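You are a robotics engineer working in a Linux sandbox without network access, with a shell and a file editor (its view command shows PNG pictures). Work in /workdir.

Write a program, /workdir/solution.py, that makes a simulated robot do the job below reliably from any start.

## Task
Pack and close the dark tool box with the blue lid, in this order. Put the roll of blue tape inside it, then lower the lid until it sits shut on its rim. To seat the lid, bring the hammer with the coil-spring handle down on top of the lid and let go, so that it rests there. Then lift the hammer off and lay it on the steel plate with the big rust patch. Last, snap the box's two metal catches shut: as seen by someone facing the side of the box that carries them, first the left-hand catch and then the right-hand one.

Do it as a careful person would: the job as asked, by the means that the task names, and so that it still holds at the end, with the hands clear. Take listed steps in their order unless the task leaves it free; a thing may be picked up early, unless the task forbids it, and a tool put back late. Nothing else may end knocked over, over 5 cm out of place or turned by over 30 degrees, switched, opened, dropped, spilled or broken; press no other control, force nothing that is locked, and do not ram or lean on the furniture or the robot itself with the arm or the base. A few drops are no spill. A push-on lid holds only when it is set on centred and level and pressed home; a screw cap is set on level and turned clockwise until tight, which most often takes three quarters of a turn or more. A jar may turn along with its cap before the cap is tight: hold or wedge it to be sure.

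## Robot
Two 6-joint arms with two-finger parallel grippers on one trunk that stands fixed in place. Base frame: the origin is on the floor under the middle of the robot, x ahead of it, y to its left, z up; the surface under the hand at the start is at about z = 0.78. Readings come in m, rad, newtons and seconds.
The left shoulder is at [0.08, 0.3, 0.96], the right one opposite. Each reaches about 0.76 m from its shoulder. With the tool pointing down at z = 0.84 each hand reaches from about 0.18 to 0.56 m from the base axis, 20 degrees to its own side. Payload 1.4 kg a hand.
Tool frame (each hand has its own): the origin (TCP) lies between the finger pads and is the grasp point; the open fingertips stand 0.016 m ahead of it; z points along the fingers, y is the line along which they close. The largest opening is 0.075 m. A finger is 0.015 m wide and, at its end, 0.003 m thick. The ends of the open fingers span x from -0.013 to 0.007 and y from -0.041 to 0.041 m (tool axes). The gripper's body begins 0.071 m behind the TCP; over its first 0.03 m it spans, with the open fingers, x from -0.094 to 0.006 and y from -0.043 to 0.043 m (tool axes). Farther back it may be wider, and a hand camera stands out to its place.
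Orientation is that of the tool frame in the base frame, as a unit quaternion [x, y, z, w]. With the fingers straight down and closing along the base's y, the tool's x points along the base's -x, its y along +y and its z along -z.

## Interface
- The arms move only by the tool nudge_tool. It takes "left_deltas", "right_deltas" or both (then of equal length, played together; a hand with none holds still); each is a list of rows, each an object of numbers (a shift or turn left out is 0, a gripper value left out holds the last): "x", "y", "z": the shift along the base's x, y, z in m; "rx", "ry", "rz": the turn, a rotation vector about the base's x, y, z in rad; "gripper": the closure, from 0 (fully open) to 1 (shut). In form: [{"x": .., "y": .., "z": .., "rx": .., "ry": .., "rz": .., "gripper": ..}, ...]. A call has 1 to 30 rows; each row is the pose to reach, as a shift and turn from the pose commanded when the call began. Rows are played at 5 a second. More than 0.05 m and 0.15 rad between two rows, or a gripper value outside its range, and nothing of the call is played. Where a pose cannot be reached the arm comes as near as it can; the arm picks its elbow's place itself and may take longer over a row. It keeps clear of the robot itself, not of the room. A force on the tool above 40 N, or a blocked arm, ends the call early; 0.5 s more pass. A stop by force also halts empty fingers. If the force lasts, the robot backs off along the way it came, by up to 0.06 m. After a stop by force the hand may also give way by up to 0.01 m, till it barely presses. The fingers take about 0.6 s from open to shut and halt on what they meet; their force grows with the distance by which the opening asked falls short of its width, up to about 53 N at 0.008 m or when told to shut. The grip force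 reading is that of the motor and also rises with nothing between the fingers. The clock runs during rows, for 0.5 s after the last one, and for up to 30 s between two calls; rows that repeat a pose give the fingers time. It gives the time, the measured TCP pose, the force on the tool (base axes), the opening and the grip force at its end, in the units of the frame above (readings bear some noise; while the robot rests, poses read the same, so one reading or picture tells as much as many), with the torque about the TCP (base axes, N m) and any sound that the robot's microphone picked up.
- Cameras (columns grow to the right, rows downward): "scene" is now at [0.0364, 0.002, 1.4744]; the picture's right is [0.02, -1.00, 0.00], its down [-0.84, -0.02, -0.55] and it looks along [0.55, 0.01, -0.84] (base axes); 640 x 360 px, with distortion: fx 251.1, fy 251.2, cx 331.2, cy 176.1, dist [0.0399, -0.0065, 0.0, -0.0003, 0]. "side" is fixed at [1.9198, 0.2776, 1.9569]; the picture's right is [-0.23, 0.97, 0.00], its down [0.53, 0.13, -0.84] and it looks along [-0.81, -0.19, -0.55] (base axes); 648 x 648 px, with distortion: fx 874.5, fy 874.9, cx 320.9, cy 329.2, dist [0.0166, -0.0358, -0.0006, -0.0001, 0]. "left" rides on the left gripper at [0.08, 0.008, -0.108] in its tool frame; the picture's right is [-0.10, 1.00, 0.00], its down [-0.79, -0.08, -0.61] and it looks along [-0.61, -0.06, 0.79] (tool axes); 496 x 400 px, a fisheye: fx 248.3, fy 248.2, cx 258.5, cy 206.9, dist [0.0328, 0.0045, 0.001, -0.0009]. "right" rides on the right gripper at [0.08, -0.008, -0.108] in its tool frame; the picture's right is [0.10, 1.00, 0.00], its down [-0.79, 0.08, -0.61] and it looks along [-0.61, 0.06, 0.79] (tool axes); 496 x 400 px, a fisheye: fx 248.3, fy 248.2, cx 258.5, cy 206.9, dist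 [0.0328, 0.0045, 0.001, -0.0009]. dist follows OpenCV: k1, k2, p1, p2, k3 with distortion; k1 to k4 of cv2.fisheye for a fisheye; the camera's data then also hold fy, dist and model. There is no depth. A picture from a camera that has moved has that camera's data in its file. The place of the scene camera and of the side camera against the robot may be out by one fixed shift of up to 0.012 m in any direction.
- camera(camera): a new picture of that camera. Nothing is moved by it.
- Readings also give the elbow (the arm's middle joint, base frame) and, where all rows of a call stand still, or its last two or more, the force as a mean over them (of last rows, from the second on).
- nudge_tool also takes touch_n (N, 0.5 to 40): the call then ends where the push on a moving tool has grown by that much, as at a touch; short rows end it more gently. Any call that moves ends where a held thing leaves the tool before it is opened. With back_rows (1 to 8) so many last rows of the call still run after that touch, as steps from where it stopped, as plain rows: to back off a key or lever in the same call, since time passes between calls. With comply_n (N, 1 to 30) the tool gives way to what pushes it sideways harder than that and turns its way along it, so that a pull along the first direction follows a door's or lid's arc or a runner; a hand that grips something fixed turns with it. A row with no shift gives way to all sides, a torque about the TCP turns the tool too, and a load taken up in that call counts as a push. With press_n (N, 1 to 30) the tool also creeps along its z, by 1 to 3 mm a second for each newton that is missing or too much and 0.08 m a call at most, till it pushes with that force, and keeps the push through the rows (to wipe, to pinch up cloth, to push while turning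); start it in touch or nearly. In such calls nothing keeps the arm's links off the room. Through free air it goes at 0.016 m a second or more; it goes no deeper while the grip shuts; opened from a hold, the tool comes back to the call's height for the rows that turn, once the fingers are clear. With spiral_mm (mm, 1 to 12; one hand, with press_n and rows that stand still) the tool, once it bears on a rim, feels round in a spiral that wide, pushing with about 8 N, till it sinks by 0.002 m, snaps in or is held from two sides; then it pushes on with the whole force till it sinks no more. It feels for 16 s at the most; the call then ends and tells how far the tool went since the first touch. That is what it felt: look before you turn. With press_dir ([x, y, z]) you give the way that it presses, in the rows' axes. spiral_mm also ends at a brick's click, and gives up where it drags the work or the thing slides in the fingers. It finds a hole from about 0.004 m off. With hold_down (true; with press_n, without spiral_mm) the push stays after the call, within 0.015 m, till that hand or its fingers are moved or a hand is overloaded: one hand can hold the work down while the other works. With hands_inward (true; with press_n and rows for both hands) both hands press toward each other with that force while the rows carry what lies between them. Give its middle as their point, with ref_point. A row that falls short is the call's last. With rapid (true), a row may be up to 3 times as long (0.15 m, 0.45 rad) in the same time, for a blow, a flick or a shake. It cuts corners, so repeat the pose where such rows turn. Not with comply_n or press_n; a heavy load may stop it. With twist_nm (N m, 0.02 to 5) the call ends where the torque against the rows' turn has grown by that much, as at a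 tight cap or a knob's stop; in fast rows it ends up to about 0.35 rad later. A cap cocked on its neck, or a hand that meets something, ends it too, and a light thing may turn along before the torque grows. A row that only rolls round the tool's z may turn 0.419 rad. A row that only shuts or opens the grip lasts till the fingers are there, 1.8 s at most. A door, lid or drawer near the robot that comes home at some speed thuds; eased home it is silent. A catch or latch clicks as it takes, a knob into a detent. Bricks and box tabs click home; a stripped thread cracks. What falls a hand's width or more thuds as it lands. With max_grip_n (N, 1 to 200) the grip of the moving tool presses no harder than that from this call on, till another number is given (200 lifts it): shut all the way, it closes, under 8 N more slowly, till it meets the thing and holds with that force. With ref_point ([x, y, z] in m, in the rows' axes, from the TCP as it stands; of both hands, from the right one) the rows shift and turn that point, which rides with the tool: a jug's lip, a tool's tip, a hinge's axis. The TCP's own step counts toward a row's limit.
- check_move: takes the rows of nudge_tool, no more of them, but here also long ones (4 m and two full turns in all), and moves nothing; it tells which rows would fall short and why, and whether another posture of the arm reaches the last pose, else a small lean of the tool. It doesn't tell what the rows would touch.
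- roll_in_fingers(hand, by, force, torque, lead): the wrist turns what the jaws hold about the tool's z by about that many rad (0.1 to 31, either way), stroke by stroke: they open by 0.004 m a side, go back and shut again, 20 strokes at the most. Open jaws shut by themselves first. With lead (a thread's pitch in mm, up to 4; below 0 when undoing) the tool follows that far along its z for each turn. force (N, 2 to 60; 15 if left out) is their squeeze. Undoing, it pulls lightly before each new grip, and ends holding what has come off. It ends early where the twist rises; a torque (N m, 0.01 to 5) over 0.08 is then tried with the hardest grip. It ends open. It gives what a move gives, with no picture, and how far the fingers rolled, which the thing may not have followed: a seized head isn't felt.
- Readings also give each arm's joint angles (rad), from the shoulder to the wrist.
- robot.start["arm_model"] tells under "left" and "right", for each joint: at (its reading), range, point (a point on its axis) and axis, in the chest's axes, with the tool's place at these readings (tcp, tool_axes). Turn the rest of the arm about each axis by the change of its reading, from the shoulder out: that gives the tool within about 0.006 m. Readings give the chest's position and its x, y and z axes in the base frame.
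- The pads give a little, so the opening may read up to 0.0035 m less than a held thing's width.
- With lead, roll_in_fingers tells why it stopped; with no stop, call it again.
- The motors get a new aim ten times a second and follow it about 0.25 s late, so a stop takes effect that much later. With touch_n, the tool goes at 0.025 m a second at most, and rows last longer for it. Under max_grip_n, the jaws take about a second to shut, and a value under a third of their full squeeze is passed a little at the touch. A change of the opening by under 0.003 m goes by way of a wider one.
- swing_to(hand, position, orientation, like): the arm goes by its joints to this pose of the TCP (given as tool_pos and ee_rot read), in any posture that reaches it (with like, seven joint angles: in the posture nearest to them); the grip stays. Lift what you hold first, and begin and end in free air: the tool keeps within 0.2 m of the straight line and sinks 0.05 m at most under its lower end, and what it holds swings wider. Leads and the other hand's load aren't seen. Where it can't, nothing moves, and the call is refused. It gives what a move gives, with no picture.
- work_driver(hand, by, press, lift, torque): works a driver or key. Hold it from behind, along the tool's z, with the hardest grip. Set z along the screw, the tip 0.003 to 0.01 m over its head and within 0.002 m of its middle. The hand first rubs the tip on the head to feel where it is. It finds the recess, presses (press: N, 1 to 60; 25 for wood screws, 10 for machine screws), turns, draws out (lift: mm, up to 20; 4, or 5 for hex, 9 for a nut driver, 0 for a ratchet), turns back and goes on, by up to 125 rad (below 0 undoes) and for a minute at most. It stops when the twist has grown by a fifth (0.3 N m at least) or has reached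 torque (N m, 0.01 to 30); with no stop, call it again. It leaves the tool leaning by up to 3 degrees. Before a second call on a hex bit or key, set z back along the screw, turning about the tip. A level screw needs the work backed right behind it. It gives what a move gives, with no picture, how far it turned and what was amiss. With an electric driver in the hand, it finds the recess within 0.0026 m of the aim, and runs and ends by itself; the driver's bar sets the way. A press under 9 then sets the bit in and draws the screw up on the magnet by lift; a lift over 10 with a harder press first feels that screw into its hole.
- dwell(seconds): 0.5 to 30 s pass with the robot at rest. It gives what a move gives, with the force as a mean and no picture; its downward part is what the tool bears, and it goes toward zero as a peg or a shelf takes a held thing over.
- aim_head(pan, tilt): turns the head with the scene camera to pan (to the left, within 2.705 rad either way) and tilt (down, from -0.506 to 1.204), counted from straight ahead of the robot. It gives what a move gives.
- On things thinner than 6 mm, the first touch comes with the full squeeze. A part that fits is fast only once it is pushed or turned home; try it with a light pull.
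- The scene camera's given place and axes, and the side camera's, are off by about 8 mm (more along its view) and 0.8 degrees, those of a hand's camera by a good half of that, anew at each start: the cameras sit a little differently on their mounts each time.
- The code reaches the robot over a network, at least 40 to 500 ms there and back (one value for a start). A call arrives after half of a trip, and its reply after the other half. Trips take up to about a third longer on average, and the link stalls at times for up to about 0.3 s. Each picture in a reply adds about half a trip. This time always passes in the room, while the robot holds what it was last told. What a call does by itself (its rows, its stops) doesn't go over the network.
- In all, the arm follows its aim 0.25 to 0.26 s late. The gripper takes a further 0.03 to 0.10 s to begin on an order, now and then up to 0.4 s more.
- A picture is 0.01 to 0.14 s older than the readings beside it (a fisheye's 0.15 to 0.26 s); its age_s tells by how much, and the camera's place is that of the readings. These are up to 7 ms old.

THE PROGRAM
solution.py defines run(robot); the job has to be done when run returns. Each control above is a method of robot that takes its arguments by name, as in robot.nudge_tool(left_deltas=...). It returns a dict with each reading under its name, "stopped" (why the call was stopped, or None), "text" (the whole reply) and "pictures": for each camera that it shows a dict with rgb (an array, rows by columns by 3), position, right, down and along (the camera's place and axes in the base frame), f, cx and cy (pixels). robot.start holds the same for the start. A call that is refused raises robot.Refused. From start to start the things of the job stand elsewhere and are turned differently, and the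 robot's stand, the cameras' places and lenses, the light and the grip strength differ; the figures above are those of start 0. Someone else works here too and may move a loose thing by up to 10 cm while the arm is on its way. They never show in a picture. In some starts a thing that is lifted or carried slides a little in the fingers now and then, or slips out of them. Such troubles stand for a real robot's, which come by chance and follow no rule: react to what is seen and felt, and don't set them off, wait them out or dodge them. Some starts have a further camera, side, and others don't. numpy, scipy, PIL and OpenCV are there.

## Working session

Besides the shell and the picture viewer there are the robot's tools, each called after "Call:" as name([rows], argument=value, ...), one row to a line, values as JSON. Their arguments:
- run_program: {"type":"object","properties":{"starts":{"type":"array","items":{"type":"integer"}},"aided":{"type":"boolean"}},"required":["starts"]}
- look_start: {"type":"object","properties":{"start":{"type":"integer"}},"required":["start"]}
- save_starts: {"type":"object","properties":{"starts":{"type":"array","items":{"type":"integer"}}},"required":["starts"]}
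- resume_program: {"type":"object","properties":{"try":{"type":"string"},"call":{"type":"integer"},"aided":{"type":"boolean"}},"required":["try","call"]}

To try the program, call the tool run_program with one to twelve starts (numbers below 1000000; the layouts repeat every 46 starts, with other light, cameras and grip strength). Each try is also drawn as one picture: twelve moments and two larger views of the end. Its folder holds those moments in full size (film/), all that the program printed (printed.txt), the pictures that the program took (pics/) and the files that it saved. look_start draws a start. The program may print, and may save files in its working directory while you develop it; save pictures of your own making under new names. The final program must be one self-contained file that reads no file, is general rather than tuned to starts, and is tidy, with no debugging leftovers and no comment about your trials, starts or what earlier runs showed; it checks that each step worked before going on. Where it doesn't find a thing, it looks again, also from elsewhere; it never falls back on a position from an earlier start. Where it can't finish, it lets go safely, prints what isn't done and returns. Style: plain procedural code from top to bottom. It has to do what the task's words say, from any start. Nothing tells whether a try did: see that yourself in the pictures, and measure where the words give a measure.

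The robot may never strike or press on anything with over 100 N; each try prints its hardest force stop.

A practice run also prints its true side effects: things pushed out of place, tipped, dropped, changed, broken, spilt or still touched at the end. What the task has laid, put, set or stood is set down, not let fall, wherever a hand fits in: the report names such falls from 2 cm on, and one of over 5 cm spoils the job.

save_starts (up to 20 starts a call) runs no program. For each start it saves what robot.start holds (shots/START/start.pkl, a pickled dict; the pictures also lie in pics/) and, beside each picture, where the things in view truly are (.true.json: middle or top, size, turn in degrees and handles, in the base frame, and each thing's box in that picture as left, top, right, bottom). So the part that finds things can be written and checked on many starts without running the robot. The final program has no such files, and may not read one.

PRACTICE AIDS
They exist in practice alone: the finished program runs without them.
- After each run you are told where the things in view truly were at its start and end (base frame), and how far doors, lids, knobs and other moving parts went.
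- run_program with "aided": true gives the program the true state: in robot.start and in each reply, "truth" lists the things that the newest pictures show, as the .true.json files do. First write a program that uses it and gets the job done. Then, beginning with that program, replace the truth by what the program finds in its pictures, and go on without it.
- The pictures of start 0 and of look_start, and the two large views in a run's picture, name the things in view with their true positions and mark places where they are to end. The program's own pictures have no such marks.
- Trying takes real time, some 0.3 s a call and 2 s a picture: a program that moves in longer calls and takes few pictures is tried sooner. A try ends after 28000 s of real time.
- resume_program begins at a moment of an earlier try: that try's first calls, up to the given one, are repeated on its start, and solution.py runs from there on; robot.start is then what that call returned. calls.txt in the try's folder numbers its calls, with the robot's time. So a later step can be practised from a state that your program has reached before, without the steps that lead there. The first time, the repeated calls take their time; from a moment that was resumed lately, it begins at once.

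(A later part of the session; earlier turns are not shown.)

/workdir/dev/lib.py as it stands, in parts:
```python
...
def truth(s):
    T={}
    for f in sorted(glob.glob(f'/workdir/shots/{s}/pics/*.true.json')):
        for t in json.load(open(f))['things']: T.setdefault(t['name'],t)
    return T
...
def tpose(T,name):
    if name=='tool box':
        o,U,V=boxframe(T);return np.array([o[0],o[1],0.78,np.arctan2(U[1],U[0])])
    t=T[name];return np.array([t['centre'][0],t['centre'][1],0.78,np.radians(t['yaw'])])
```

```bash
cd /workdir && cat dev/devwrap.py dev/exp_common.py dev/exp3.py dev/lib.py dev/viz.py dev/t_p.py dev/t_p2.py dev/t_c.py dev/showlog.py
```

```text
# ---------------------------------------------------------------- DEV
import pickle as _pk
class _Rec:
    def __init__(s,robot): s.r=robot;s.start=robot.start;s.Refused=robot.Refused;s.log=[];s.T={};s.add('start',{},robot.start)
    def add(s,n,k,r):
        for t in r.get('truth',[]): s.T[t['name']]=t
        r=dict(r)
        if r.get('pictures'):
            r['pictures']={c:dict(p,rgb=None,png=cv2.imencode('.png',p['rgb'])[1]) for c,p in r['pictures'].items()}
        r.pop('arm_model',None)
        s.log.append((n,k,r))
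    def __getattr__(s,n):
        def f(**k):
            r=getattr(s.r,n)(**k);s.add(n,k,r)
            extra={x:r[x] for x in r if x not in s.start and x not in ('taken','truth') and 'joints allow' not in x and 'mean force' not in x}
            if r.get('stopped') or extra: print('   #%d'%(len(s.log)-1),n,r.get('stopped'),extra)
            return r
        return f
    def save(s): _pk.dump(s.log,open('log.pkl','wb'))
_run=run
def run(robot):
    np.set_printoptions(precision=3,suppress=True,linewidth=160)
    rec=_Rec(robot)
    try: _run(rec)
    finally: rec.save()
def tbox(T):
    d=np.array(T['left tool box catch']['pivot'])-np.array(T['right tool box catch']['pivot'])
    return np.array([*T['tool box']['centre'][:2],BENCH,np.arctan2(d[1],d[0])])
def show(w,hand,tag,target=None):
    r=w['reading'];p=np.array(r[hand+'_tool_pos'])
    print(tag,'t',r['time'],'own',to_own(w['box'],p),'err',None if target is None else (p-target)*1000,'F',r[hand+'_contact_force'],'w',r[hand+'_width'],r[hand+'_finger_force'])
def tell(w,cam='side'):
    w['robot'].camera(camera=cam);T=w['robot'].T
    print('   truth',[T[k]['now'] for k in ('tool box lid','left tool box catch','right tool box catch')],T['tool box']['centre'],T['tool box']['yaw'])
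def tp(T,name):
    t=T[name];return np.array([t['centre'][0],t['centre'][1],t['foot_top_z'][0] if 0 else BENCH,np.radians(t['yaw'])])
def ham(w,tag):
    w['robot'].camera(camera='side');t=w['robot'].T['chipping hammer'];print('   ',tag,'hammer',t['centre'],t['yaw'],t['tilt'],t['foot_top_z'])
def sight(w,hand):
    pic=look(w,hand);tb=tbox(w['robot'].T)
    pose,score,ch=fit_box(pic,tb,w['lid']);print('   fit',hand,(pose-tb)*[1000,1000,1000,57.3],round(score,2),ch[4:]*57.3)
    return pose
def arc(w,hand,f,a,b,speed,**k):
    ps=[f(x) for x in np.linspace(a,b,12)];here,facing=tool_pose(w,hand)
    tc=np.array([x[0] for x in ps]);ro=np.array([x[1] for x in ps])
    return follow(w,hand,tc,ro,speed,**k)
def run(robot):
    w={'robot':robot,'reading':robot.start,'box':tbox(robot.T),'lid':LID_OPEN,'open catches':['left','right']}
    park(w,'left');park(w,'right');tell(w,'scene')
    c,v=plan_lid(w);print(c,v)
    p,rot=lid_grip(w['box'],LID_OPEN,c)
    grip(w,'right',0.045)
    go(w,'right',p-STANDOFF*rot[:,2],rot);w['box']=sight(w,'right')
    p,rot=lid_grip(w['box'],LID_OPEN,c)
    slide(w,'right',p-0.025*rot[:,2],rot);slide(w,'right',p+0.002*rot[:,2],rot);show(w,'right','at bar',p);look(w,'right');tell(w)
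    last=LID_OPEN;f=lambda a:lid_grip(w['box'],a,c)
    for a in np.radians([90,78]):
        grip(w,'right',0.0,max_grip_n=25);show(w,'right','gripped')
        arc(w,'right',f,last,a,0.06);show(w,'right','lid %d'%np.degrees(a),f(a)[0]);tell(w);last=a
        grip(w,'right',0.06);w['reading']=robot.dwell(seconds=2);tell(w)
    grip(w,'right',0.0,max_grip_n=25)
    for a in np.radians([60,40,20,10,5,0,-3]):
        arc(w,'right',f,last,a,0.06 if a>0.3 else 0.025);show(w,'right','lid %d'%np.degrees(a),f(a)[0]);tell(w);last=a
    look(w,'right')
    grip(w,'right',0.045,max_grip_n=200);p,rot=f(0.0);slide(w,'right',p-0.08*rot[:,2],rot);tell(w);w['lid']=0.0
    park(w,'right');grip(w,'left',0.0)
    for side in ('left','right'):
        c,v=plan_catch(w,side);print(c,v)
        f=lambda a:catch_push(w['box'],side,a,c)
        p,rot=f(CATCH_START);go(w,'left',p-STANDOFF*rot[:,2],rot);w['box']=sight(w,'left')
        p,rot=f(CATCH_START);slide(w,'left',p-0.02*rot[:,2],rot);slide(w,'left',p,rot);show(w,'left','under',p);look(w,'left');last=CATCH_START
        for a in np.radians([0,30,50,65,80,90,105,120]):
            arc(w,'left',f,last,a,0.04);show(w,'left','catch %d'%np.degrees(a),f(a)[0]);tell(w);last=a
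            if robot.T[side+' tool box catch']['now']<1: break
        p,rot=tool_pose(w,'left');slide(w,'left',p-0.07*rot[:,2],rot);tell(w);look(w,'left')
        w['open catches'].remove(side)
    park(w,'left');tell(w,'scene')
import json,pickle,glob,numpy as np,cv2
from scipy.spatial.transform import Rotation as Rot
def truth(s):
    T={}
    for f in sorted(glob.glob(f'/workdir/shots/{s}/pics/*.true.json')):
        for t in json.load(open(f))['things']: T.setdefault(t['name'],t)
    return T
def start(s): return pickle.load(open(f'/workdir/shots/{s}/start.pkl','rb'))
def project(c,P):
    P=np.asarray(P,float); d=P-np.asarray(c['position'])
    x=d@np.asarray(c['right']);y=d@np.asarray(c['down']);z=d@np.asarray(c['along'])
    k=c['dist']
    if c['model']=='fisheye':
        r=np.hypot(x,y)+1e-12; t=np.arctan2(r,z);t2=t*t
        s=t*(1+t2*(k[0]+t2*(k[1]+t2*(k[2]+t2*k[3]))))/r; a=x*s;b=y*s
    else:
        x=x/z;y=y/z;r2=x*x+y*y;s=1+r2*(k[0]+r2*(k[1]+r2*k[4]))
        a=x*s+2*k[2]*x*y+k[3]*(r2+2*x*x);b=y*s+k[2]*(r2+2*y*y)+2*k[3]*x*y
    return np.stack([c['f']*a+c['cx'],c['fy']*b+c['cy']],-1)
def loadpic(path):
    c=json.load(open(path.replace('.png','.json')))
    c['rgb']=cv2.imread(path)[:,:,::-1].copy()
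    for k in ('position','right','down','along','dist'): c[k]=np.array(c[k])
    return c
def rect(c,o,e1,e2,r1,r2,res,grid=0.02,g=0.7):
    a=np.arange(r1[0],r1[1],res);b=np.arange(r2[1],r2[0],-res)
    A,B=np.meshgrid(a,b)
    uv=project(c,np.asarray(o)+A[...,None]*np.asarray(e1)+B[...,None]*np.asarray(e2)).astype(np.float32)
    im=cv2.remap(np.ascontiguousarray(c['rgb'][:,:,::-1]),uv[...,0],uv[...,1],cv2.INTER_CUBIC)
    im=np.clip(255*(im/255.)**g,0,255).astype(np.uint8)
    if grid:
        for x in np.arange(np.ceil(r1[0]/grid),r1[1]/grid):
            for y in np.arange(np.ceil(r2[0]/grid),r2[1]/grid):
                cv2.circle(im,(int(round((x*grid-r1[0])/res)),int(round((r2[1]-y*grid)/res))),3 if (x%5==0 and y%5==0) else 1,(0,0,255) if x==0 or y==0 else (0,255,255),-1)
    return im
def boxframe(T):
    b=T['tool box'];y=np.radians(b['yaw']+180)
    l=T['tool box lid']
    d=np.array(b['centre'][:2])-np.array(l['pivot'][:2])
    if 'left tool box catch' in T and 'right tool box catch' in T:
        d=np.array(T['left tool box catch']['pivot'])-np.array(T['right tool box catch']['pivot']); y=np.arctan2(d[1],d[0])
    return np.array([b['centre'][0],b['centre'][1],0]),np.array([np.cos(y),np.sin(y),0]),np.array([-np.sin(y),np.cos(y),0])
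def tile(ims,cols):
    h=max(i.shape[0] for i in ims);w=max(i.shape[1] for i in ims)
    ims=[cv2.copyMakeBorder(i,0,h-i.shape[0],0,w-i.shape[1],0) for i in ims]
    while len(ims)%cols: ims.append(np.zeros_like(ims[0]))
    return np.vstack([np.hstack(ims[i:i+cols]) for i in range(0,len(ims),cols)])
from scipy.optimize import least_squares
import itertools
def moved_cam(c,x,about=None):
    R=Rot.from_rotvec(x[3:6]).as_matrix();c=dict(c)
    p=np.array(c['position']);a=p if about is None else np.array(about)
    c['position']=a+R@(p-a)+x[:3]
    for k in ('right','down','along'): c[k]=R@np.array(c[k])
    return c
def corners(t):
    y=np.radians(t['yaw']);R=Rot.from_euler('z',y).as_matrix()
    return np.array(t['centre'])+(np.array(list(itertools.product((-.5,.5),repeat=3)))*t['size'])@R.T
def truecam(c,things,about=None,verbose=False):
    ts=[t for t in things if 'box' in t and 'size' in t and t['tilt'] in (0,1,2,180)]
    if len(ts)<2: return None
    C=[corners(t) for t in ts];B=np.array([t['box'] for t in ts],float)
    h,w=c['rgb'].shape[:2]
    ok=(B>[-50,-50,-50,-50])&(B<[w+50,h+50,w+50,h+50])
    def res(x):
        cc=moved_cam(c,x,about);r=[]
        for k in C:
            uv=project(cc,k);r.append(np.r_[uv.min(0),uv.max(0)])
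        return np.r_[((np.array(r)-B)*ok).ravel()/0.5,x[:3]/0.01,x[3:]/0.05]
    s=least_squares(res,np.zeros(6),loss='soft_l1')
    if verbose: print([t['name'] for t in ts],np.round(s.fun[:-6].reshape(-1,4)*0.5,1))
    return moved_cam(c,s.x,about),s.x,np.median(np.abs(s.fun[:-6]))*0.5,len(ts)
def loadsrc(g,*skip):
    for f in sorted(glob.glob('/workdir/dev/src/*.py')):
        exec(compile(open(f).read(),f,'exec'),g)
def tpose(T,name):
    if name=='tool box':
        o,U,V=boxframe(T);return np.array([o[0],o[1],0.78,np.arctan2(U[1],U[0])])
    t=T[name];return np.array([t['centre'][0],t['centre'][1],0.78,np.radians(t['yaw'])])
def draw_fit(pic,pose,change,edges_of,k=1.5,g=0.7,mask=True):
    im=np.clip(255*(pic['rgb'][:,:,::-1]/255.)**g,0,255).astype(np.uint8)
    if mask:
        cs,_=cv2.findContours(pic['free'].astype(np.uint8),cv2.RETR_LIST,cv2.CHAIN_APPROX_NONE);im=np.ascontiguousarray(im);cv2.drawContours(im,cs,-1,(255,0,255),1)
    im=cv2.resize(im,None,fx=k,fy=k,interpolation=cv2.INTER_CUBIC)
    seen=pose+change[:4]*[1,1,-1,1]
    eye=pic['pivot']+Rotation.from_rotvec(change[4:]).apply(pic['position']-pic['pivot'])
    e=edges_of(to_own(seen,eye),5/pic['f'])
    for p in place_in_view(pic,pose,e[:,:3],change[None])[0]:
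        cv2.circle(im,(int((p[0]+.5)*k),int((p[1]+.5)*k)),1,(0,255,0),-1)
    return im
def label(im,t):
    cv2.putText(im,t,(3,16),0,0.55,(0,255,255),1);return im
def run_pics(path):
    "yield (index, w, pic, truth) for each picture of a logged run"
    log=pickle.load(open(path+'/log.pkl','rb'));w={};T={}
    for i,(n,k,r) in enumerate(log):
        if r is None: continue
        if 'left_tool_pos' in r: w['reading']=r
        for t in r.get('truth',[]): T[t['name']]=t
        if n=='camera' and k['camera']!='side':
            p=dict(r['pictures'][k['camera']])
            if p.get('rgb') is None: p['rgb']=cv2.imdecode(p['png'],1)
            yield i,w,prepare(w,k['camera'],p),dict(T)
def draw_pose(pic,pose,edges_of,k=1.0,im=None):
    return draw_fit(pic,pose,np.zeros(7),edges_of,k)
import sys,time; sys.path.insert(0,'/workdir/dev')
from lib import *
loadsrc(globals())
np.set_printoptions(precision=2,suppress=True,linewidth=200)
def world(s):
    T=truth(s);return {'box':tpose(T,'tool box'),'lid':LID_OPEN,'open catches':['left','right'],'tape':tpose(T,'masking tape'),'hammer':tpose(T,'chipping hammer')},T
if __name__=='__main__':
  for s in eval(sys.argv[1]):
    w,T=world(s);t=time.time();a=plan_tape(w);t1=time.time();w['lid']=0;w['tape']=None;b=plan_seating(w)
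    print(s,'tape %.2f'%a[0],a[1],a[4],'| ham %.2f'%b[0],b[4],'%.0f %.0f'%(t1-t,time.time()-t1),flush=True)
import sys; sys.path.insert(0,'/workdir/dev')
from t_p import *
for s in eval(sys.argv[1]):
    w,T=world(s);a=plan_tape(w);w['tape']=None;l=plan_lid(w);w['lid']=0;w['hammer']=None;b=plan_catch(w,'left');w['open catches']=['right'];c=plan_catch(w,'right')
    print(s,'tape %.2f'%a[0],a[1][0],a[4],*['| %.2f %s'%(x[1],x[0]) for x in (l,b)],'| %.2f'%c[1],c[0][2:5],flush=True)
import sys; sys.path.insert(0,'/workdir/dev')
from lib import *
loadsrc(globals())
np.set_printoptions(precision=3,suppress=True,linewidth=160)
def why(hand,tcp,rot,balls,blocks):
    q,left=joint_angles(hand,tcp,rot);free=room(hand,q,balls,blocks)
    wanted = np.r_[np.clip(0.25 * length(balls[:, :3]) - 0.012, -0.008, 0.02), np.full(12, 0.025)]
    i=np.argmax(wanted-free)
    print('    q',q,'spare %.3f'%left,'ball',i,balls[i] if i<len(balls) else 'link%d'%(i-len(balls)),'free %.3f wanted %.3f'%(free[i],wanted[i]))
if __name__=='__main__':
  for s in (2,29,43):
    T=truth(s);w={'box':tpose(T,'tool box'),'lid':0,'open catches':['left','right']}
    c,v=plan_catch(w,'left');print(s,c,v)
    before=obstacles(w);after=obstacles(dict(w,**{'open catches':['right']}))
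    for angle, back, blocks in [(CATCH_START, STANDOFF, before), (CATCH_START, 0, before), (0.5, 0, after), (np.pi / 2, 0, after)]:
        tcp,rot=catch_push(w['box'],'left',angle,c);why('left',tcp-back*rot[:,2],rot,tool_balls(0),blocks)
  for s in (16,19,21,40):
    T=truth(s);w={'box':tpose(T,'tool box'),'lid':LID_OPEN,'open catches':['left','right']}
    c,v=plan_lid(w);print(s,c,v)
    for angle, back in [(w["lid"], STANDOFF), *((k * w["lid"], 0) for k in (1, 0.75, 0.5, 0.25, 0))]:
        tcp, rot = lid_grip(w["box"], angle, c);why('right',tcp-back*rot[:,2],rot,tool_balls(0.04)[16:],box_blocks(w,angle)+obstacles(w,['box']))
import sys,pickle,numpy as np
np.set_printoptions(precision=3,suppress=True,linewidth=200)
log=pickle.load(open(sys.argv[1]+'/log.pkl','rb'));h=sys.argv[2];a,b=int(sys.argv[3]),int(sys.argv[4])
for i,(n,k,r) in enumerate(log):
    if not a<=i<=b: continue
    if 'left_tool_pos' not in r: print(i,n,k);continue
    d=k.get(h+'_deltas');last=None if not d else {x:round(v,3) for x,v in d[-1].items() if abs(v)>5e-4 or x=='gripper'}
    print(i,n[:5],r['time'],d and len(d),last,{x:v for x,v in k.items() if 'deltas' not in x and x!='press_dir'},'->',r[h+'_tool_pos'],'F',r[h+'_contact_force'],'w',r[h+'_width'],r[h+'_finger_force'],(r.get('stopped') or '')[:70],r.get('heard',''))
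```

View /workdir/start0/pics/000_side.png

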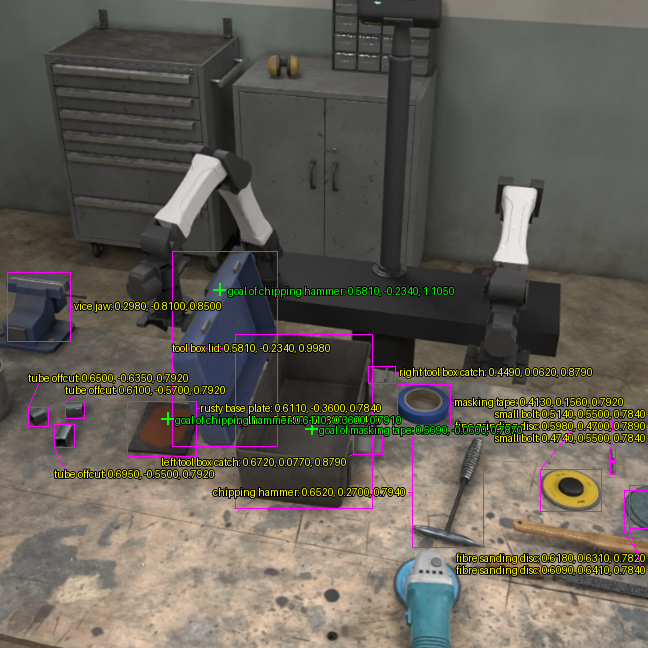

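```bash
cd /workdir && cat dev/exp1.py dev/exp2.py dev/t_find.py dev/t_v.py dev/t_h.py; ls runs/009_start20 runs/009_start20/pics | head -60; python3 -c "
import json
for t in json.load(open('shots/29/pics/000_side.true.json'))['things'] if 0 else []: pass
import sys;sys.path.insert(0,'dev')
from lib import *
for k,t in truth(0).items(): print(t)
"
```

```text
def run(robot):
    w={'robot':robot,'reading':robot.start,'box':tbox(robot.T),'lid':LID_OPEN,'open catches':['left','right']}
    park(w,'left');park(w,'right');tell(w,'scene')
    # stiffness against the bench
    grip(w,'left',0.0)
    p=np.array([0.4,0.33,0.83]);go(w,'left',p,DOWN);show(w,'left','hover',p)
    s=slide(w,'left',p-[0,0,0.05],touch_n=5);show(w,'left','touch');print(w['reading']['text'][:300])
    for i in range(5):
        nudge(w,'left',[{'z':-0.004}]);show(w,'left','press')
    nudge(w,'left',[{'z':0.03},{'z':0.06}]);show(w,'left','up')
    park(w,'left')
    # push the lid
    grip(w,'right',0.0)
    b=w['box'];B=turn(2,b[3])
    def pose(a,n=0.0):
        return to_base(b,on_lid(a,np.array([-0.15,0.15,LID_HEIGHT+0.012+n]))),B@turn(0,0.75*a)@turn(1,-0.6)@DOWN
    go(w,'right',*pose(LID_OPEN,0.04));tell(w)
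    slide(w,'right',*pose(LID_OPEN))
    last=LID_OPEN
    for a in np.radians([95,85,75,65,55,40]):
        ps=[pose(x) for x in np.linspace(last,a,5)];last=a
        follow(w,'right',np.array([x[0] for x in ps]),np.array([x[1] for x in ps]),0.05);show(w,'right','lid %d'%np.degrees(a),ps[-1][0])
        w['reading']=robot.dwell(seconds=1);tell(w)
def run(robot):
    w={'robot':robot,'reading':robot.start,'box':tbox(robot.T),'lid':LID_OPEN,'open catches':['left','right']}
    park(w,'left');park(w,'right');tell(w,'scene')
    for along in (0.08,0.055,0.03,0.004):
        robot.camera(camera='scene')
        h=tp(robot.T,'chipping hammer');w['hammer']=h
        head=h[3] if np.cos(h[3])>0 else h[3]+np.pi
        rot=turn(2,head)@turn(1,-0.35)@DOWN
        p=to_base(h,np.array([along,0,0.017]))
        grip(w,'left',0.05)
        go(w,'left',p-0.07*rot[:,2],rot);look(w,'left')
        slide(w,'left',p-0.02*rot[:,2],rot)
        nudge(w,'left',[{}]*12,press_n=4,press_dir=[0,0,-1]);show(w,'left','touch %.3f'%along,p);print(w['reading']['text'][:200])
        grip(w,'left',0.0);show(w,'left','gripped',p);ham(w,'gripped');look(w,'left')
        slide(w,'left',p+[0,0,0.1],rot);w['reading']=robot.dwell(seconds=2);show(w,'left','lifted',p+[0,0,0.1]);print(w['reading']['left_wrist_torque']);ham(w,'lifted')
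        look(w,'left')
        slide(w,'left',p+[-0.1,0,0.15],rot,0.22);slide(w,'left',p+[0,0,0.1],rot,0.22);ham(w,'moved')
        slide(w,'left',p+[0,0,0.03],rot)
        nudge(w,'left',[{}]*12,press_n=6,press_dir=[0,0,-1]);show(w,'left','down',p);ham(w,'down')
        grip(w,'left',0.04);show(w,'left','opened',p);slide(w,'left',p-0.07*rot[:,2],rot);ham(w,'left')
import sys,time; sys.path.insert(0,'/workdir/dev')
from lib import *
loadsrc(globals());exec(open('/workdir/dev/viz.py').read())
np.set_printoptions(precision=0,suppress=True,linewidth=160)
K=np.array([1000,1000,1000,57.3])
def d(a,b,per=2*np.pi):
    e=a-b;e[3]=(e[3]+per/2)%per-per/2;return (e*K)[[0,1,3]]
for s in eval(sys.argv[1]):
    st=start(s);T=truth(s);w={'reading':st};pic=prepare(w,'scene',st['pictures']['scene']);t=[time.time()]
    b,lid=spot_box(pic,(0,LID_OPEN));tb=tpose(T,'tool box');b2,sc,_=fit_box(pic,b,LID_OPEN,0.015,0.05);t.append(time.time())
    tp,r1=spot_tape(pic,np.array([0.5,0,BENCH]),0.55);t.append(time.time())
    h,r2=spot_hammer(pic,np.array([0.5,0.2,BENCH]),0.42,np.radians(np.arange(0,360,4)));t.append(time.time())
    p,r3=spot_plate(pic,np.array([0.5,-0.3,BENCH]),0.45);t.append(time.time())
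    print(s,'box',d(b,tb),round(np.degrees(lid)),d(b2,tb),'%.2f'%sc,'|tape',d(tp,tpose(T,'masking tape'))[:2],'%.2f'%r1,'|ham',d(h,tpose(T,'chipping hammer')),'%.2f'%r2,'|plate',d(p,tpose(T,'rusty base plate'),np.pi),'%.2f'%r3,np.diff(t)*10 if s<2 else '')
import sys; sys.path.insert(0,'/workdir/dev')
from lib import *
loadsrc(globals());exec(open('/workdir/dev/viz.py').read())
ims=[]
for i,w,pic,T in run_pics(sys.argv[1]):
    if pic['name']=='scene': continue
    lid=np.radians(T['tool box lid']['now']);tb=tpose(T,'tool box')
    pose,score,ch=fit_box(pic,tb,lid)
    ims.append(label(draw_fit(pic,tb,ch,lambda e,s:box_edges(e,s,lid),1.0),'%d %.2f %s'%(i,score,np.round((pose-tb)*[1000,1000,1000,57.3]))))
cv2.imwrite('dev/m0.png',tile(ims,3))
import sys,time; sys.path.insert(0,'/workdir/dev')
from lib import *
loadsrc(globals());exec(open('/workdir/dev/viz.py').read())
ims=[]
for s in (6,8,28,29,16,17,21,13):
    st=start(s);T=truth(s);w={'reading':st};pic=prepare(w,'scene',st['pictures']['scene'])
    if s in (16,17,21):
        b,lid=spot_box(pic,(1.6,LID_OPEN));b2,sc,ch=fit_box(pic,b,LID_OPEN,0.015,0.05);ims.append(label(draw_fit(pic,b,ch,lambda e,s:box_edges(e,s,LID_OPEN),1),'%d %.2f'%(s,sc)));continue
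    h,r2=spot_hammer(pic,np.array([0.5,0.2,BENCH]),0.42,np.radians(np.arange(0,360,4)))
    ims.append(label(draw_pose(pic,h,hammer_edges),'%d %.2f'%(s,r2)))
cv2.imwrite('dev/m0.png',tile(ims,3))
runs/009_start20:
calls.txt
film
film.png
log.pkl
pics
printed.txt
solution.py

runs/009_start20/pics:
000_left.json
000_left.png
000_right.json
000_right.png
000_scene.json
000_scene.png
000_side.json
000_side.png
004_scene.json
004_scene.png
008_right.json
008_right.png
011_right.json
011_right.png
012_side.json
012_side.png
016_side.json
016_side.png
020_side.json
020_side.png
024_side.json
024_side.png
027_side.json
027_side.png
031_side.json
031_side.png
034_side.json
034_side.png
036_side.json
036_side.png
039_side.json
039_side.png
041_side.json
041_side.png
044_side.json
044_side.png
046_side.json
046_side.png
047_right.json
047_right.png
051_side.json
051_side.png
058_left.json
058_left.png
062_left.json
062_left.png
064_side.json
064_side.png
067_side.json
067_side.png
{'name': 'masking tape', 'centre': [0.413, 0.156, 0.792], 'size': [0.112, 0.112, 0.025], 'yaw': 90.0, 'tilt': 0, 'foot_top_z': [0.78, 0.805], 'box': [75, 113, 183, 224]}
{'name': 'tool box', 'centre': [0.569, -0.06, 0.841], 'size': [0.4, 0.208, 0.123], 'yaw': -176.0, 'tilt': 0, 'foot_top_z': [0.78, 0.903], 'box': [-36, 146, 166, 383]}
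{'name': 'tool box lid', 'centre': [0.581, -0.234, 0.998], 'handles': [[0.58, -0.227, 1.109]], 'moves': 'turns', 'axis': [1.0, 0.07, 0.0], 'pivot': [0.576, -0.166, 0.904], 'now': 105.0, 'shut_open': [0.0, 105.0], 'box': [-31, 282, 122, 480]}
{'name': 'chipping hammer', 'centre': [0.652, 0.27, 0.794], 'size': [0.284, 0.132, 0.029], 'yaw': -7.0, 'tilt': 2, 'foot_top_z': [0.774, 0.813], 'box': [247, 234, 271, 311]}
{'name': 'rusty base plate', 'centre': [0.611, -0.36, 0.784], 'size': [0.16, 0.12, 0.008], 'yaw': -172.0, 'tilt': 0, 'foot_top_z': [0.78, 0.788]}
{'name': 'left tool box catch', 'centre': [0.672, 0.077, 0.879], 'handles': [[0.67, 0.102, 0.877]], 'moves': 'turns', 'axis': [-1.0, -0.07, 0.0], 'pivot': [0.673, 0.058, 0.882], 'now': 90.0, 'shut_open': [0.0, 90.0], 'box': [123, 340, 167, 363]}
{'name': 'right tool box catch', 'centre': [0.449, 0.062, 0.879], 'handles': [[0.447, 0.087, 0.877]], 'moves': 'turns', 'axis': [-1.0, -0.07, 0.0], 'pivot': [0.45, 0.043, 0.882], 'now': 90.0, 'shut_open': [0.0, 90.0], 'box': [17, 238, 73, 282]}
{'name': 'small bolt', 'centre': [0.474, 0.55, 0.784], 'size': [0.011, 0.01, 0.029], 'yaw': 90.0, 'tilt': 85, 'foot_top_z': [0.778, 0.79], 'box': [457, 171, 469, 195]}
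{'name': 'fine grinding disc', 'centre': [0.598, 0.47, 0.789], 'size': [0.115, 0.115, 0.018], 'yaw': 120.0, 'tilt': 180, 'foot_top_z': [0.78, 0.798], 'box': [388, 227, 427, 268]}
{'name': 'tube offcut', 'centre': [0.61, -0.57, 0.792], 'size': [0.035, 0.025, 0.025], 'yaw': 110.0, 'tilt': 0, 'foot_top_z': [0.78, 0.805]}
{'name': 'fibre sanding disc', 'centre': [0.618, 0.631, 0.782], 'size': [0.125, 0.125, 0.002], 'yaw': 120.0, 'tilt': 0, 'foot_top_z': [0.782, 0.783], 'box': [437, 228, 480, 277]}
{'name': 'vice jaw', 'centre': [0.298, -0.81, 0.85], 'moves': 'slides', 'axis': [-1.0, 0.0, 0.0], 'now': -0.0, 'shut_open': [0.0, 0.08]}
```

View /workdir/runs/009_start20/film.png

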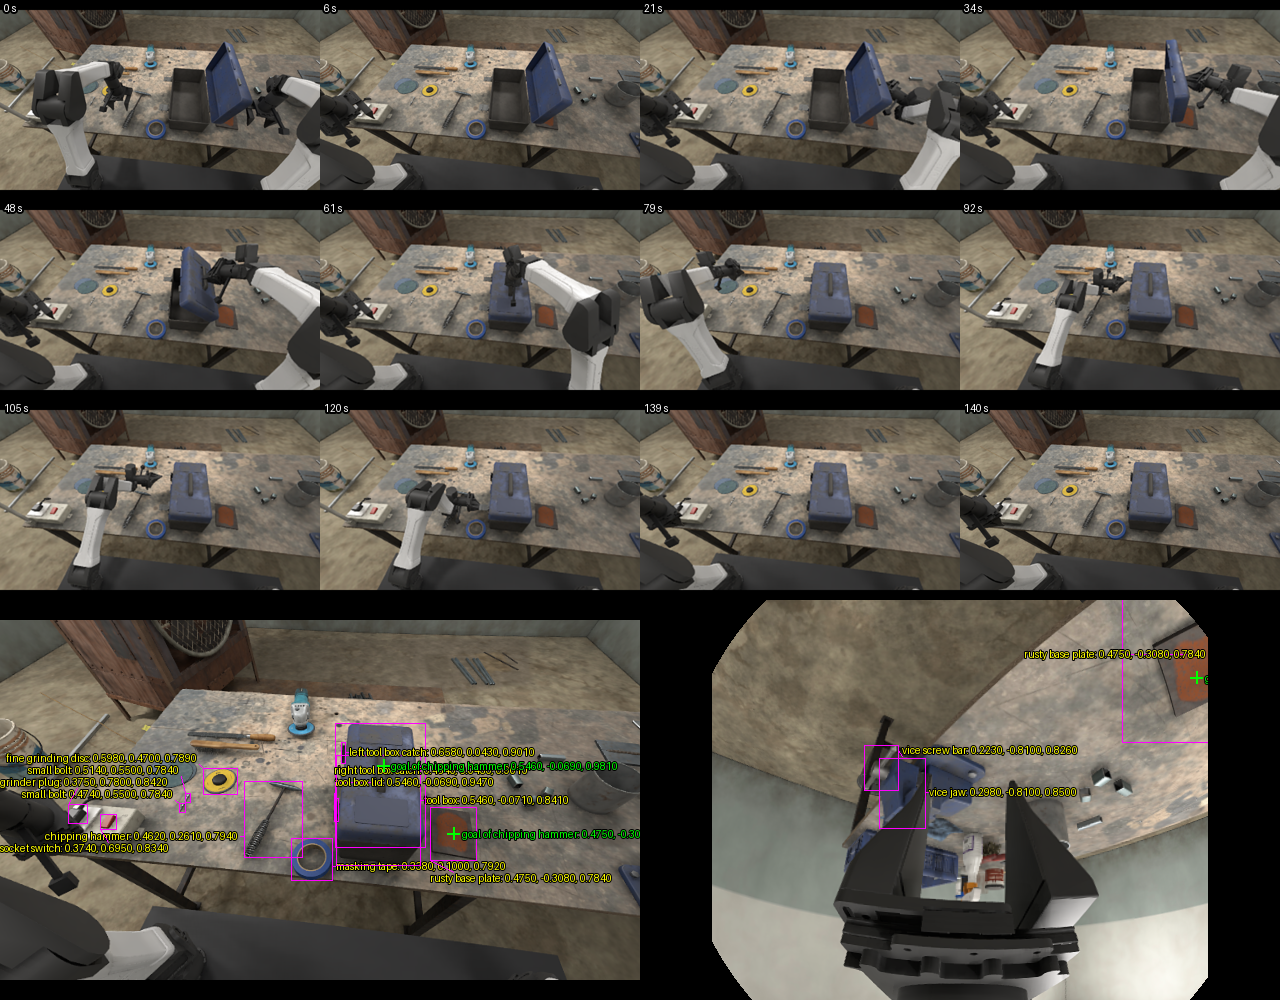

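```bash
cd /workdir && cat runs/009_start20/printed.txt | head -90; python3 - <<'E'
import sys;sys.path.insert(0,'dev')
from lib import *
np.set_printoptions(precision=3,suppress=True)
for s in range(46):
    T=truth(s)
    f=lambda n:'%.2f %5.2f %4.0f'%(*T[n]['centre'][:2],T[n]['yaw']) if n in T else '   -   '
    b=tpose(T,'tool box')
    print(s,'box %.2f %5.2f %3.0f'%(b[0],b[1],np.degrees(b[3])),'| tape',f('masking tape')[:10],'| ham',f('chipping hammer'),'| plate',f('rusty base plate'),'| gr',[f(k) for k in T if 'grinder' in k and 'yaw' in T[k]])
E
```

```text
   truth [105.0, 90.0, 90.0] [0.546, -0.07, 0.841] 180.0
[-0.016  0.638 -0.192  0.   ] 0.14720604056289546
   fit right [-14.084  -0.674  -2.824  -0.018] 0.48 [ 3.302  2.318 -1.315]
at bar t 17.5 own [-0.018 -0.204  0.204] err [-2.36  -4.247 -4.205] F [-5.5, -1.8, 1.1] w 0.0451 0.2
   truth [105.0, 90.0, 90.0] [0.546, -0.07, 0.841] -180.0
gripped t 20.6 own [-0.014 -0.204  0.209] err None F [-2.5, -1.9, 0.4] w 0.0228 22.8
lid 90 t 23.1 own [-0.013 -0.183  0.232] err [ 3.232 -7.931  1.624] F [-0.8, -3.8, -3.2] w 0.0225 20.3
   truth [92.4, 90.0, 90.0] [0.547, -0.069, 0.841] -180.0
   truth [89.1, 90.0, 90.0] [0.547, -0.069, 0.841] -180.0
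gripped t 31.4 own [-0.012 -0.18   0.233] err None F [-0.4, -2.4, 1.1] w 0.0228 21.7
lid 78 t 33.6 own [-0.01  -0.156  0.247] err [ 6.025 -4.677  5.395] F [1.2, -3.3, -1.2] w 0.0222 20.9
   truth [78.7, 90.0, 90.0] [0.547, -0.069, 0.841] -180.0
   truth [75.9, 90.0, 90.0] [0.547, -0.069, 0.841] -180.0
lid 59 t 44.1 own [-0.01  -0.112  0.257] err [6.113 0.725 7.125] F [0.0, -0.9, -0.2] w 0.022 20.2
   truth [58.8, 90.0, 90.0] [0.547, -0.069, 0.841] -180.0
lid 40 t 47.5 own [-0.008 -0.066  0.252] err [7.599 2.721 6.832] F [-2.8, -0.9, -0.7] w 0.0219 21.1
   truth [38.3, 90.0, 90.0] [0.547, -0.069, 0.841] -180.0
lid 20 t 51.2 own [-0.007 -0.026  0.229] err [9.087 4.261 4.131] F [-0.5, -0.4, -2.0] w 0.0222 21.7
   truth [17.2, 90.0, 90.0] [0.547, -0.069, 0.841] -180.0
lid 10 t 55.2 own [-0.007 -0.008  0.212] err [8.682 5.662 2.066] F [-2.1, -1.6, -3.0] w 0.0224 22.4
   truth [6.3, 90.0, 90.0] [0.547, -0.069, 0.841] -180.0
lid 5 t 58.1 own [-0.008 -0.001  0.202] err [8.179 5.887 0.148] F [-1.3, -2.2, -4.0] w 0.0224 22.6
   truth [0.6, 90.0, 90.0] [0.546, -0.07, 0.841] -180.0
lid 0 t 61.0 own [-0.008  0.002  0.2  ] err [7.777 2.269 7.124] F [-3.6, -4.8, -1.6] w 0.0225 24.0
   truth [-0.0, 90.0, 90.0] [0.546, -0.07, 0.841] -180.0
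lid -3 t 63.5 own [-0.008  0.003  0.199] err [ 7.676 -0.696 11.966] F [-3.9, -6.0, 0.4] w 0.0227 24.5
   truth [-0.0, 90.0, 90.0] [0.546, -0.07, 0.841] -180.0
   truth [-0.0, 90.0, 90.0] [0.546, -0.07, 0.841] -180.0
[-1.469  0.021  1.499 -0.   ] 0.0277523288253668
   fit left [-3.739 -9.667  8.577  0.329] 0.63 [ 0.993  2.028 -0.403]
under t 87.4 own [0.112 0.144 0.074] err [-0.453 -0.373 -0.191] F [-10.2, 2.5, 4.5] w 0.0 39.2
catch 0 t 89.7 own [0.114 0.152 0.077] err [  0.771  -4.022 -13.867] F [7.0, -2.4, -4.3] w 0.0 39.1
   truth [-0.0, 90.0, 90.0] [0.546, -0.07, 0.841] -180.0
catch 29 t 92.0 own [0.113 0.153 0.091] err [ -0.019  -4.467 -18.741] F [4.4, -1.9, -3.6] w 0.0 39.3
   truth [-0.0, 81.9, 90.0] [0.546, -0.07, 0.841] -180.0
catch 50 t 94.0 own [0.112 0.15  0.1  ] err [ -0.467  -2.004 -20.642] F [3.2, -0.2, -5.2] w 0.0 39.1
   truth [-0.0, 70.5, 90.0] [0.546, -0.07, 0.841] -180.0
catch 65 t 96.1 own [0.113 0.15  0.102] err [ -0.327   3.039 -25.833] F [8.7, -0.9, -6.1] w 0.0 38.3
   truth [-0.0, 66.2, 90.0] [0.546, -0.07, 0.841] -180.0
catch 80 t 98.2 own [0.114 0.145 0.107] err [  1.095   5.84  -26.74 ] F [3.1, 1.4, -5.0] w 0.0 38.6
   truth [-0.0, 45.0, 90.0] [0.546, -0.07, 0.841] -180.0
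catch 90 t 100.0 own [0.114 0.143 0.108] err [  1.236   9.776 -28.567] F [-1.4, 2.7, -2.8] w 0.0 38.2
   truth [-0.0, 39.0, 90.0] [0.546, -0.07, 0.841] -180.0
   #62 nudge_tool None {'heard': 'click'}
catch 105 t 102.1 own [0.116 0.134 0.114] err [  2.543  10.151 -23.856] F [-0.1, 2.2, -2.7] w 0.0 39.0
   truth [-0.0, -0.0, 90.0] [0.546, -0.07, 0.841] 180.0
   truth [-0.0, 0.0, 90.0] [0.546, -0.071, 0.841] 180.0
[-1.493  0.005 -1.6    0.   ] 0.022680425760064356
   fit left [-1.303 -7.788  1.688  0.051] 0.66 [-1.407  1.829 -0.099]
under t 118.0 own [-0.115  0.145  0.073] err [-0.568  1.218 -1.224] F [-1.9, 0.1, 2.6] w 0.0 39.2
catch 0 t 120.3 own [-0.114  0.153  0.084] err [ 0.888 -3.032 -7.   ] F [2.4, -0.3, -3.0] w 0.0 38.9
   truth [-0.0, 0.0, 90.0] [0.546, -0.071, 0.841] 180.0
catch 29 t 122.6 own [-0.114  0.155  0.1  ] err [ 0.385 -1.977 -9.374] F [1.7, -1.2, -3.4] w 0.0 39.5
   truth [-0.0, 0.0, 77.5] [0.546, -0.071, 0.841] 180.0
catch 50 t 124.6 own [-0.115  0.153  0.112] err [-0.198  0.487 -9.475] F [1.2, 1.1, -2.0] w 0.0 39.2
   truth [-0.0, 0.0, 52.1] [0.546, -0.071, 0.841] 180.0
catch 65 t 126.7 own [-0.114  0.148  0.12 ] err [ 0.423  2.23  -8.466] F [3.5, 1.4, -4.1] w 0.0 38.8
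   truth [-0.0, 0.0, 33.1] [0.546, -0.071, 0.841] 180.0
catch 80 t 128.7 own [-0.115  0.141  0.125] err [ 0.25   2.731 -9.074] F [2.4, 0.8, -4.5] w 0.0 39.1
   truth [-0.0, 0.0, 13.4] [0.546, -0.071, 0.841] 180.0
   #83 nudge_tool None {'heard': 'click'}
catch 90 t 130.7 own [-0.116  0.136  0.126] err [ -0.929   2.768 -10.5  ] F [-0.2, 1.2, -2.7] w 0.0 38.8
   truth [-0.0, 0.0, -0.0] [0.546, -0.071, 0.841] 180.0
   truth [-0.0, 0.0, 0.0] [0.546, -0.071, 0.841] 180.0
   truth [-0.0, 0.0, 0.0] [0.546, -0.071, 0.841] 180.0
0 box 0.57 -0.06   4 | tape 0.41  0.16 | ham 0.65  0.27   -7 | plate 0.61 -0.36 -172 | gr []
1 box 0.57 -0.05   3 | tape 0.26  0.16 | ham 0.42  0.29 -180 | plate 0.47 -0.34  139 | gr []
2 box 0.64 -0.09 -13 | tape 0.34  0.01 | ham 0.46  0.25  -19 | plate 0.51 -0.39 -152 | gr []
3 box 0.59 -0.07   5 | tape 0.55  0.14 | ham 0.61  0.34  173 | plate 0.65 -0.33  -67 | gr []
4 box 0.52 -0.15   0 | tape 0.31  0.02 | ham 0.52  0.27  175 | plate 0.34 -0.50  -94 | gr []
5 box 0.54 -0.15 -10 | tape 0.34  0.15 | ham 0.55  0.20  -94 | plate 0.49 -0.43 -179 | gr []
6 box 0.50 -0.05   4 | tape 0.31  0.17 | ham 0.47  0.30 -180 | plate 0.41 -0.28  -11 | gr []
7 box 0.56 -0.07  -7 | tape 0.36  0.23 | ham 0.52  0.35 -180 | plate 0.37 -0.32   70 | gr []
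8 box 0.57 -0.02   0 | tape 0.40  0.23 | ham 0.62  0.25  -98 | plate 0.49 -0.30  168 | gr []
9 box 0.59 -0.13   2 | tape 0.34  0.13 | ham 0.62  0.19 -106 | plate 0.51 -0.35   23 | gr []
10 box 0.52 -0.11   0 | tape 0.31  0.06 | ham 0.39  0.25   -6 | plate 0.37 -0.54  -56 | gr []
11 box 0.52 -0.04   0 | tape 0.31  0.14 | ham 0.50  0.23  -91 | plate 0.47 -0.34  117 | gr []
12 box 0.56 -0.07   0 | tape 0.38  0.18 | ham 0.58  0.20   80 | plate 0.40 -0.32 -179 | gr []
13 box 0.61 -0.09  -3 | tape 0.29  0.12 | ham 0.49  0.22  107 | plate 0.37 -0.44  -48 | gr []
14 box 0.52 -0.06   0 | tape 0.31  0.11 | ham 0.47  0.23 -180 | plate 0.43 -0.29  116 | gr []
15 box 0.58 -0.05   2 | tape 0.37  0.14 | ham 0.45  0.32 -167 | plate 0.40 -0.41  102 | gr []
16 box 0.48 -0.28   1 | tape 0.26 -0.04 | ham 0.47  0.14   93 | plate 0.28 -0.47 -174 | gr []
17 box 0.53 -0.19 -10 | tape 0.31  0.03 | ham 0.41  0.22 -177 | plate 0.37 -0.52  114 | gr []
18 box 0.52 -0.19   0 | tape 0.31 -0.02 | ham 0.60  0.10   72 | plate 0.52 -0.47  -43 | gr []
19 box 0.68 -0.07  14 | tape 0.31  0.18 | ham 0.65  0.25  -83 | plate 0.50 -0.39   17 | gr []
20 box 0.55 -0.07   0 | tape 0.34  0.10 | ham 0.46  0.26  -10 | plate 0.47 -0.31  175 | gr []
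21 box 0.51 -0.20   8 | tape 0.36  0.03 | ham 0.61  0.10 -164 | plate 0.44 -0.45   99 | gr []
22 box 0.47 -0.05   0 | tape 0.26  0.12 | ham 0.42  0.24 -180 | plate 0.47 -0.46  161 | gr []
23 box 0.52 -0.00   0 | tape 0.31  0.17 | ham 0.47  0.29 -180 | plate 0.35 -0.25   44 | gr []
24 box 0.53 -0.16  -2 | tape 0.28  0.07 | ham 0.53  0.23 -180 | plate 0.39 -0.39   39 | gr []
25 box 0.54 -0.04  -6 | tape 0.36  0.17 | ham 0.48  0.34  166 | plate 0.39 -0.37   73 | gr []
26 box 0.57 -0.07   0 | tape 0.26  0.14 | ham 0.49  0.26    4 | plate 0.38 -0.28  178 | gr []
27 box 0.50 -0.07   0 | tape 0.29  0.10 | ham 0.41  0.27 -167 | plate 0.46 -0.34  -29 | gr []
28 box 0.55 -0.05   9 | tape 0.34  0.16 | ham 0.44  0.37    1 | plate 0.35 -0.30   40 | gr []
29 box 0.65  0.05 -20 | tape 0.31  0.07 | ham 0.46  0.35  -20 | plate 0.45 -0.23 -103 | gr []
30 box 0.61 -0.07 -10 | tape 0.40  0.15 | ham 0.58  0.26   90 | plate 0.39 -0.38  121 | gr []
31 box 0.62 -0.01 -11 | tape 0.26  0.05 | ham 0.54  0.23 -180 | plate 0.49 -0.29  -33 | gr []
32 box 0.53 -0.07   0 | tape 0.25  0.04 | ham 0.49  0.23  -85 | plate 0.53 -0.28  -69 | gr []
33 box 0.62 -0.10  14 | tape 0.30 -0.03 | ham 0.49  0.20 -174 | plate 0.34 -0.55   40 | gr []
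34 box 0.57 -0.14   0 | tape 0.33  0.07 | ham 0.54  0.21   71 | plate 0.48 -0.36   85 | gr []
35 box 0.51 -0.14  15 | tape 0.43  0.10 | ham 0.52  0.24    0 | plate 0.54 -0.39   11 | gr []
36 box 0.63 -0.17  10 | tape 0.39  0.11 | ham 0.56  0.17   80 | plate 0.47 -0.43  111 | gr []
37 box 0.55 -0.12   0 | tape 0.28  0.15 | ham 0.52  0.15   96 | plate 0.48 -0.38  -63 | gr []
38 box 0.58  0.04   3 | tape 0.39  0.25 | ham 0.56  0.32   86 | plate 0.53 -0.33 -104 | gr []
39 box 0.52 -0.12  -3 | tape 0.31  0.10 | ham 0.48  0.20   96 | plate 0.30 -0.36  128 | gr []
40 box 0.64 -0.18  14 | tape 0.32 -0.10 | ham 0.54  0.13   22 | plate 0.37 -0.46  152 | gr []
41 box 0.58 -0.07   0 | tape 0.32  0.15 | ham 0.57  0.20  -86 | plate 0.38 -0.35  -91 | gr []
42 box 0.52 -0.07   0 | tape 0.31  0.10 | ham 0.47  0.21   84 | plate 0.45 -0.34  -31 | gr []
43 box 0.67 -0.12   0 | tape 0.36  0.05 | ham 0.62  0.15  -94 | plate 0.51 -0.48   68 | gr []
44 box 0.55 -0.07   0 | tape 0.34  0.10 | ham 0.58  0.20 -137 | plate 0.52 -0.29   33 | gr []
45 box 0.52  0.06   0 | tape 0.31  0.23 | ham 0.47  0.36 -180 | plate 0.40 -0.36  173 | gr []
```

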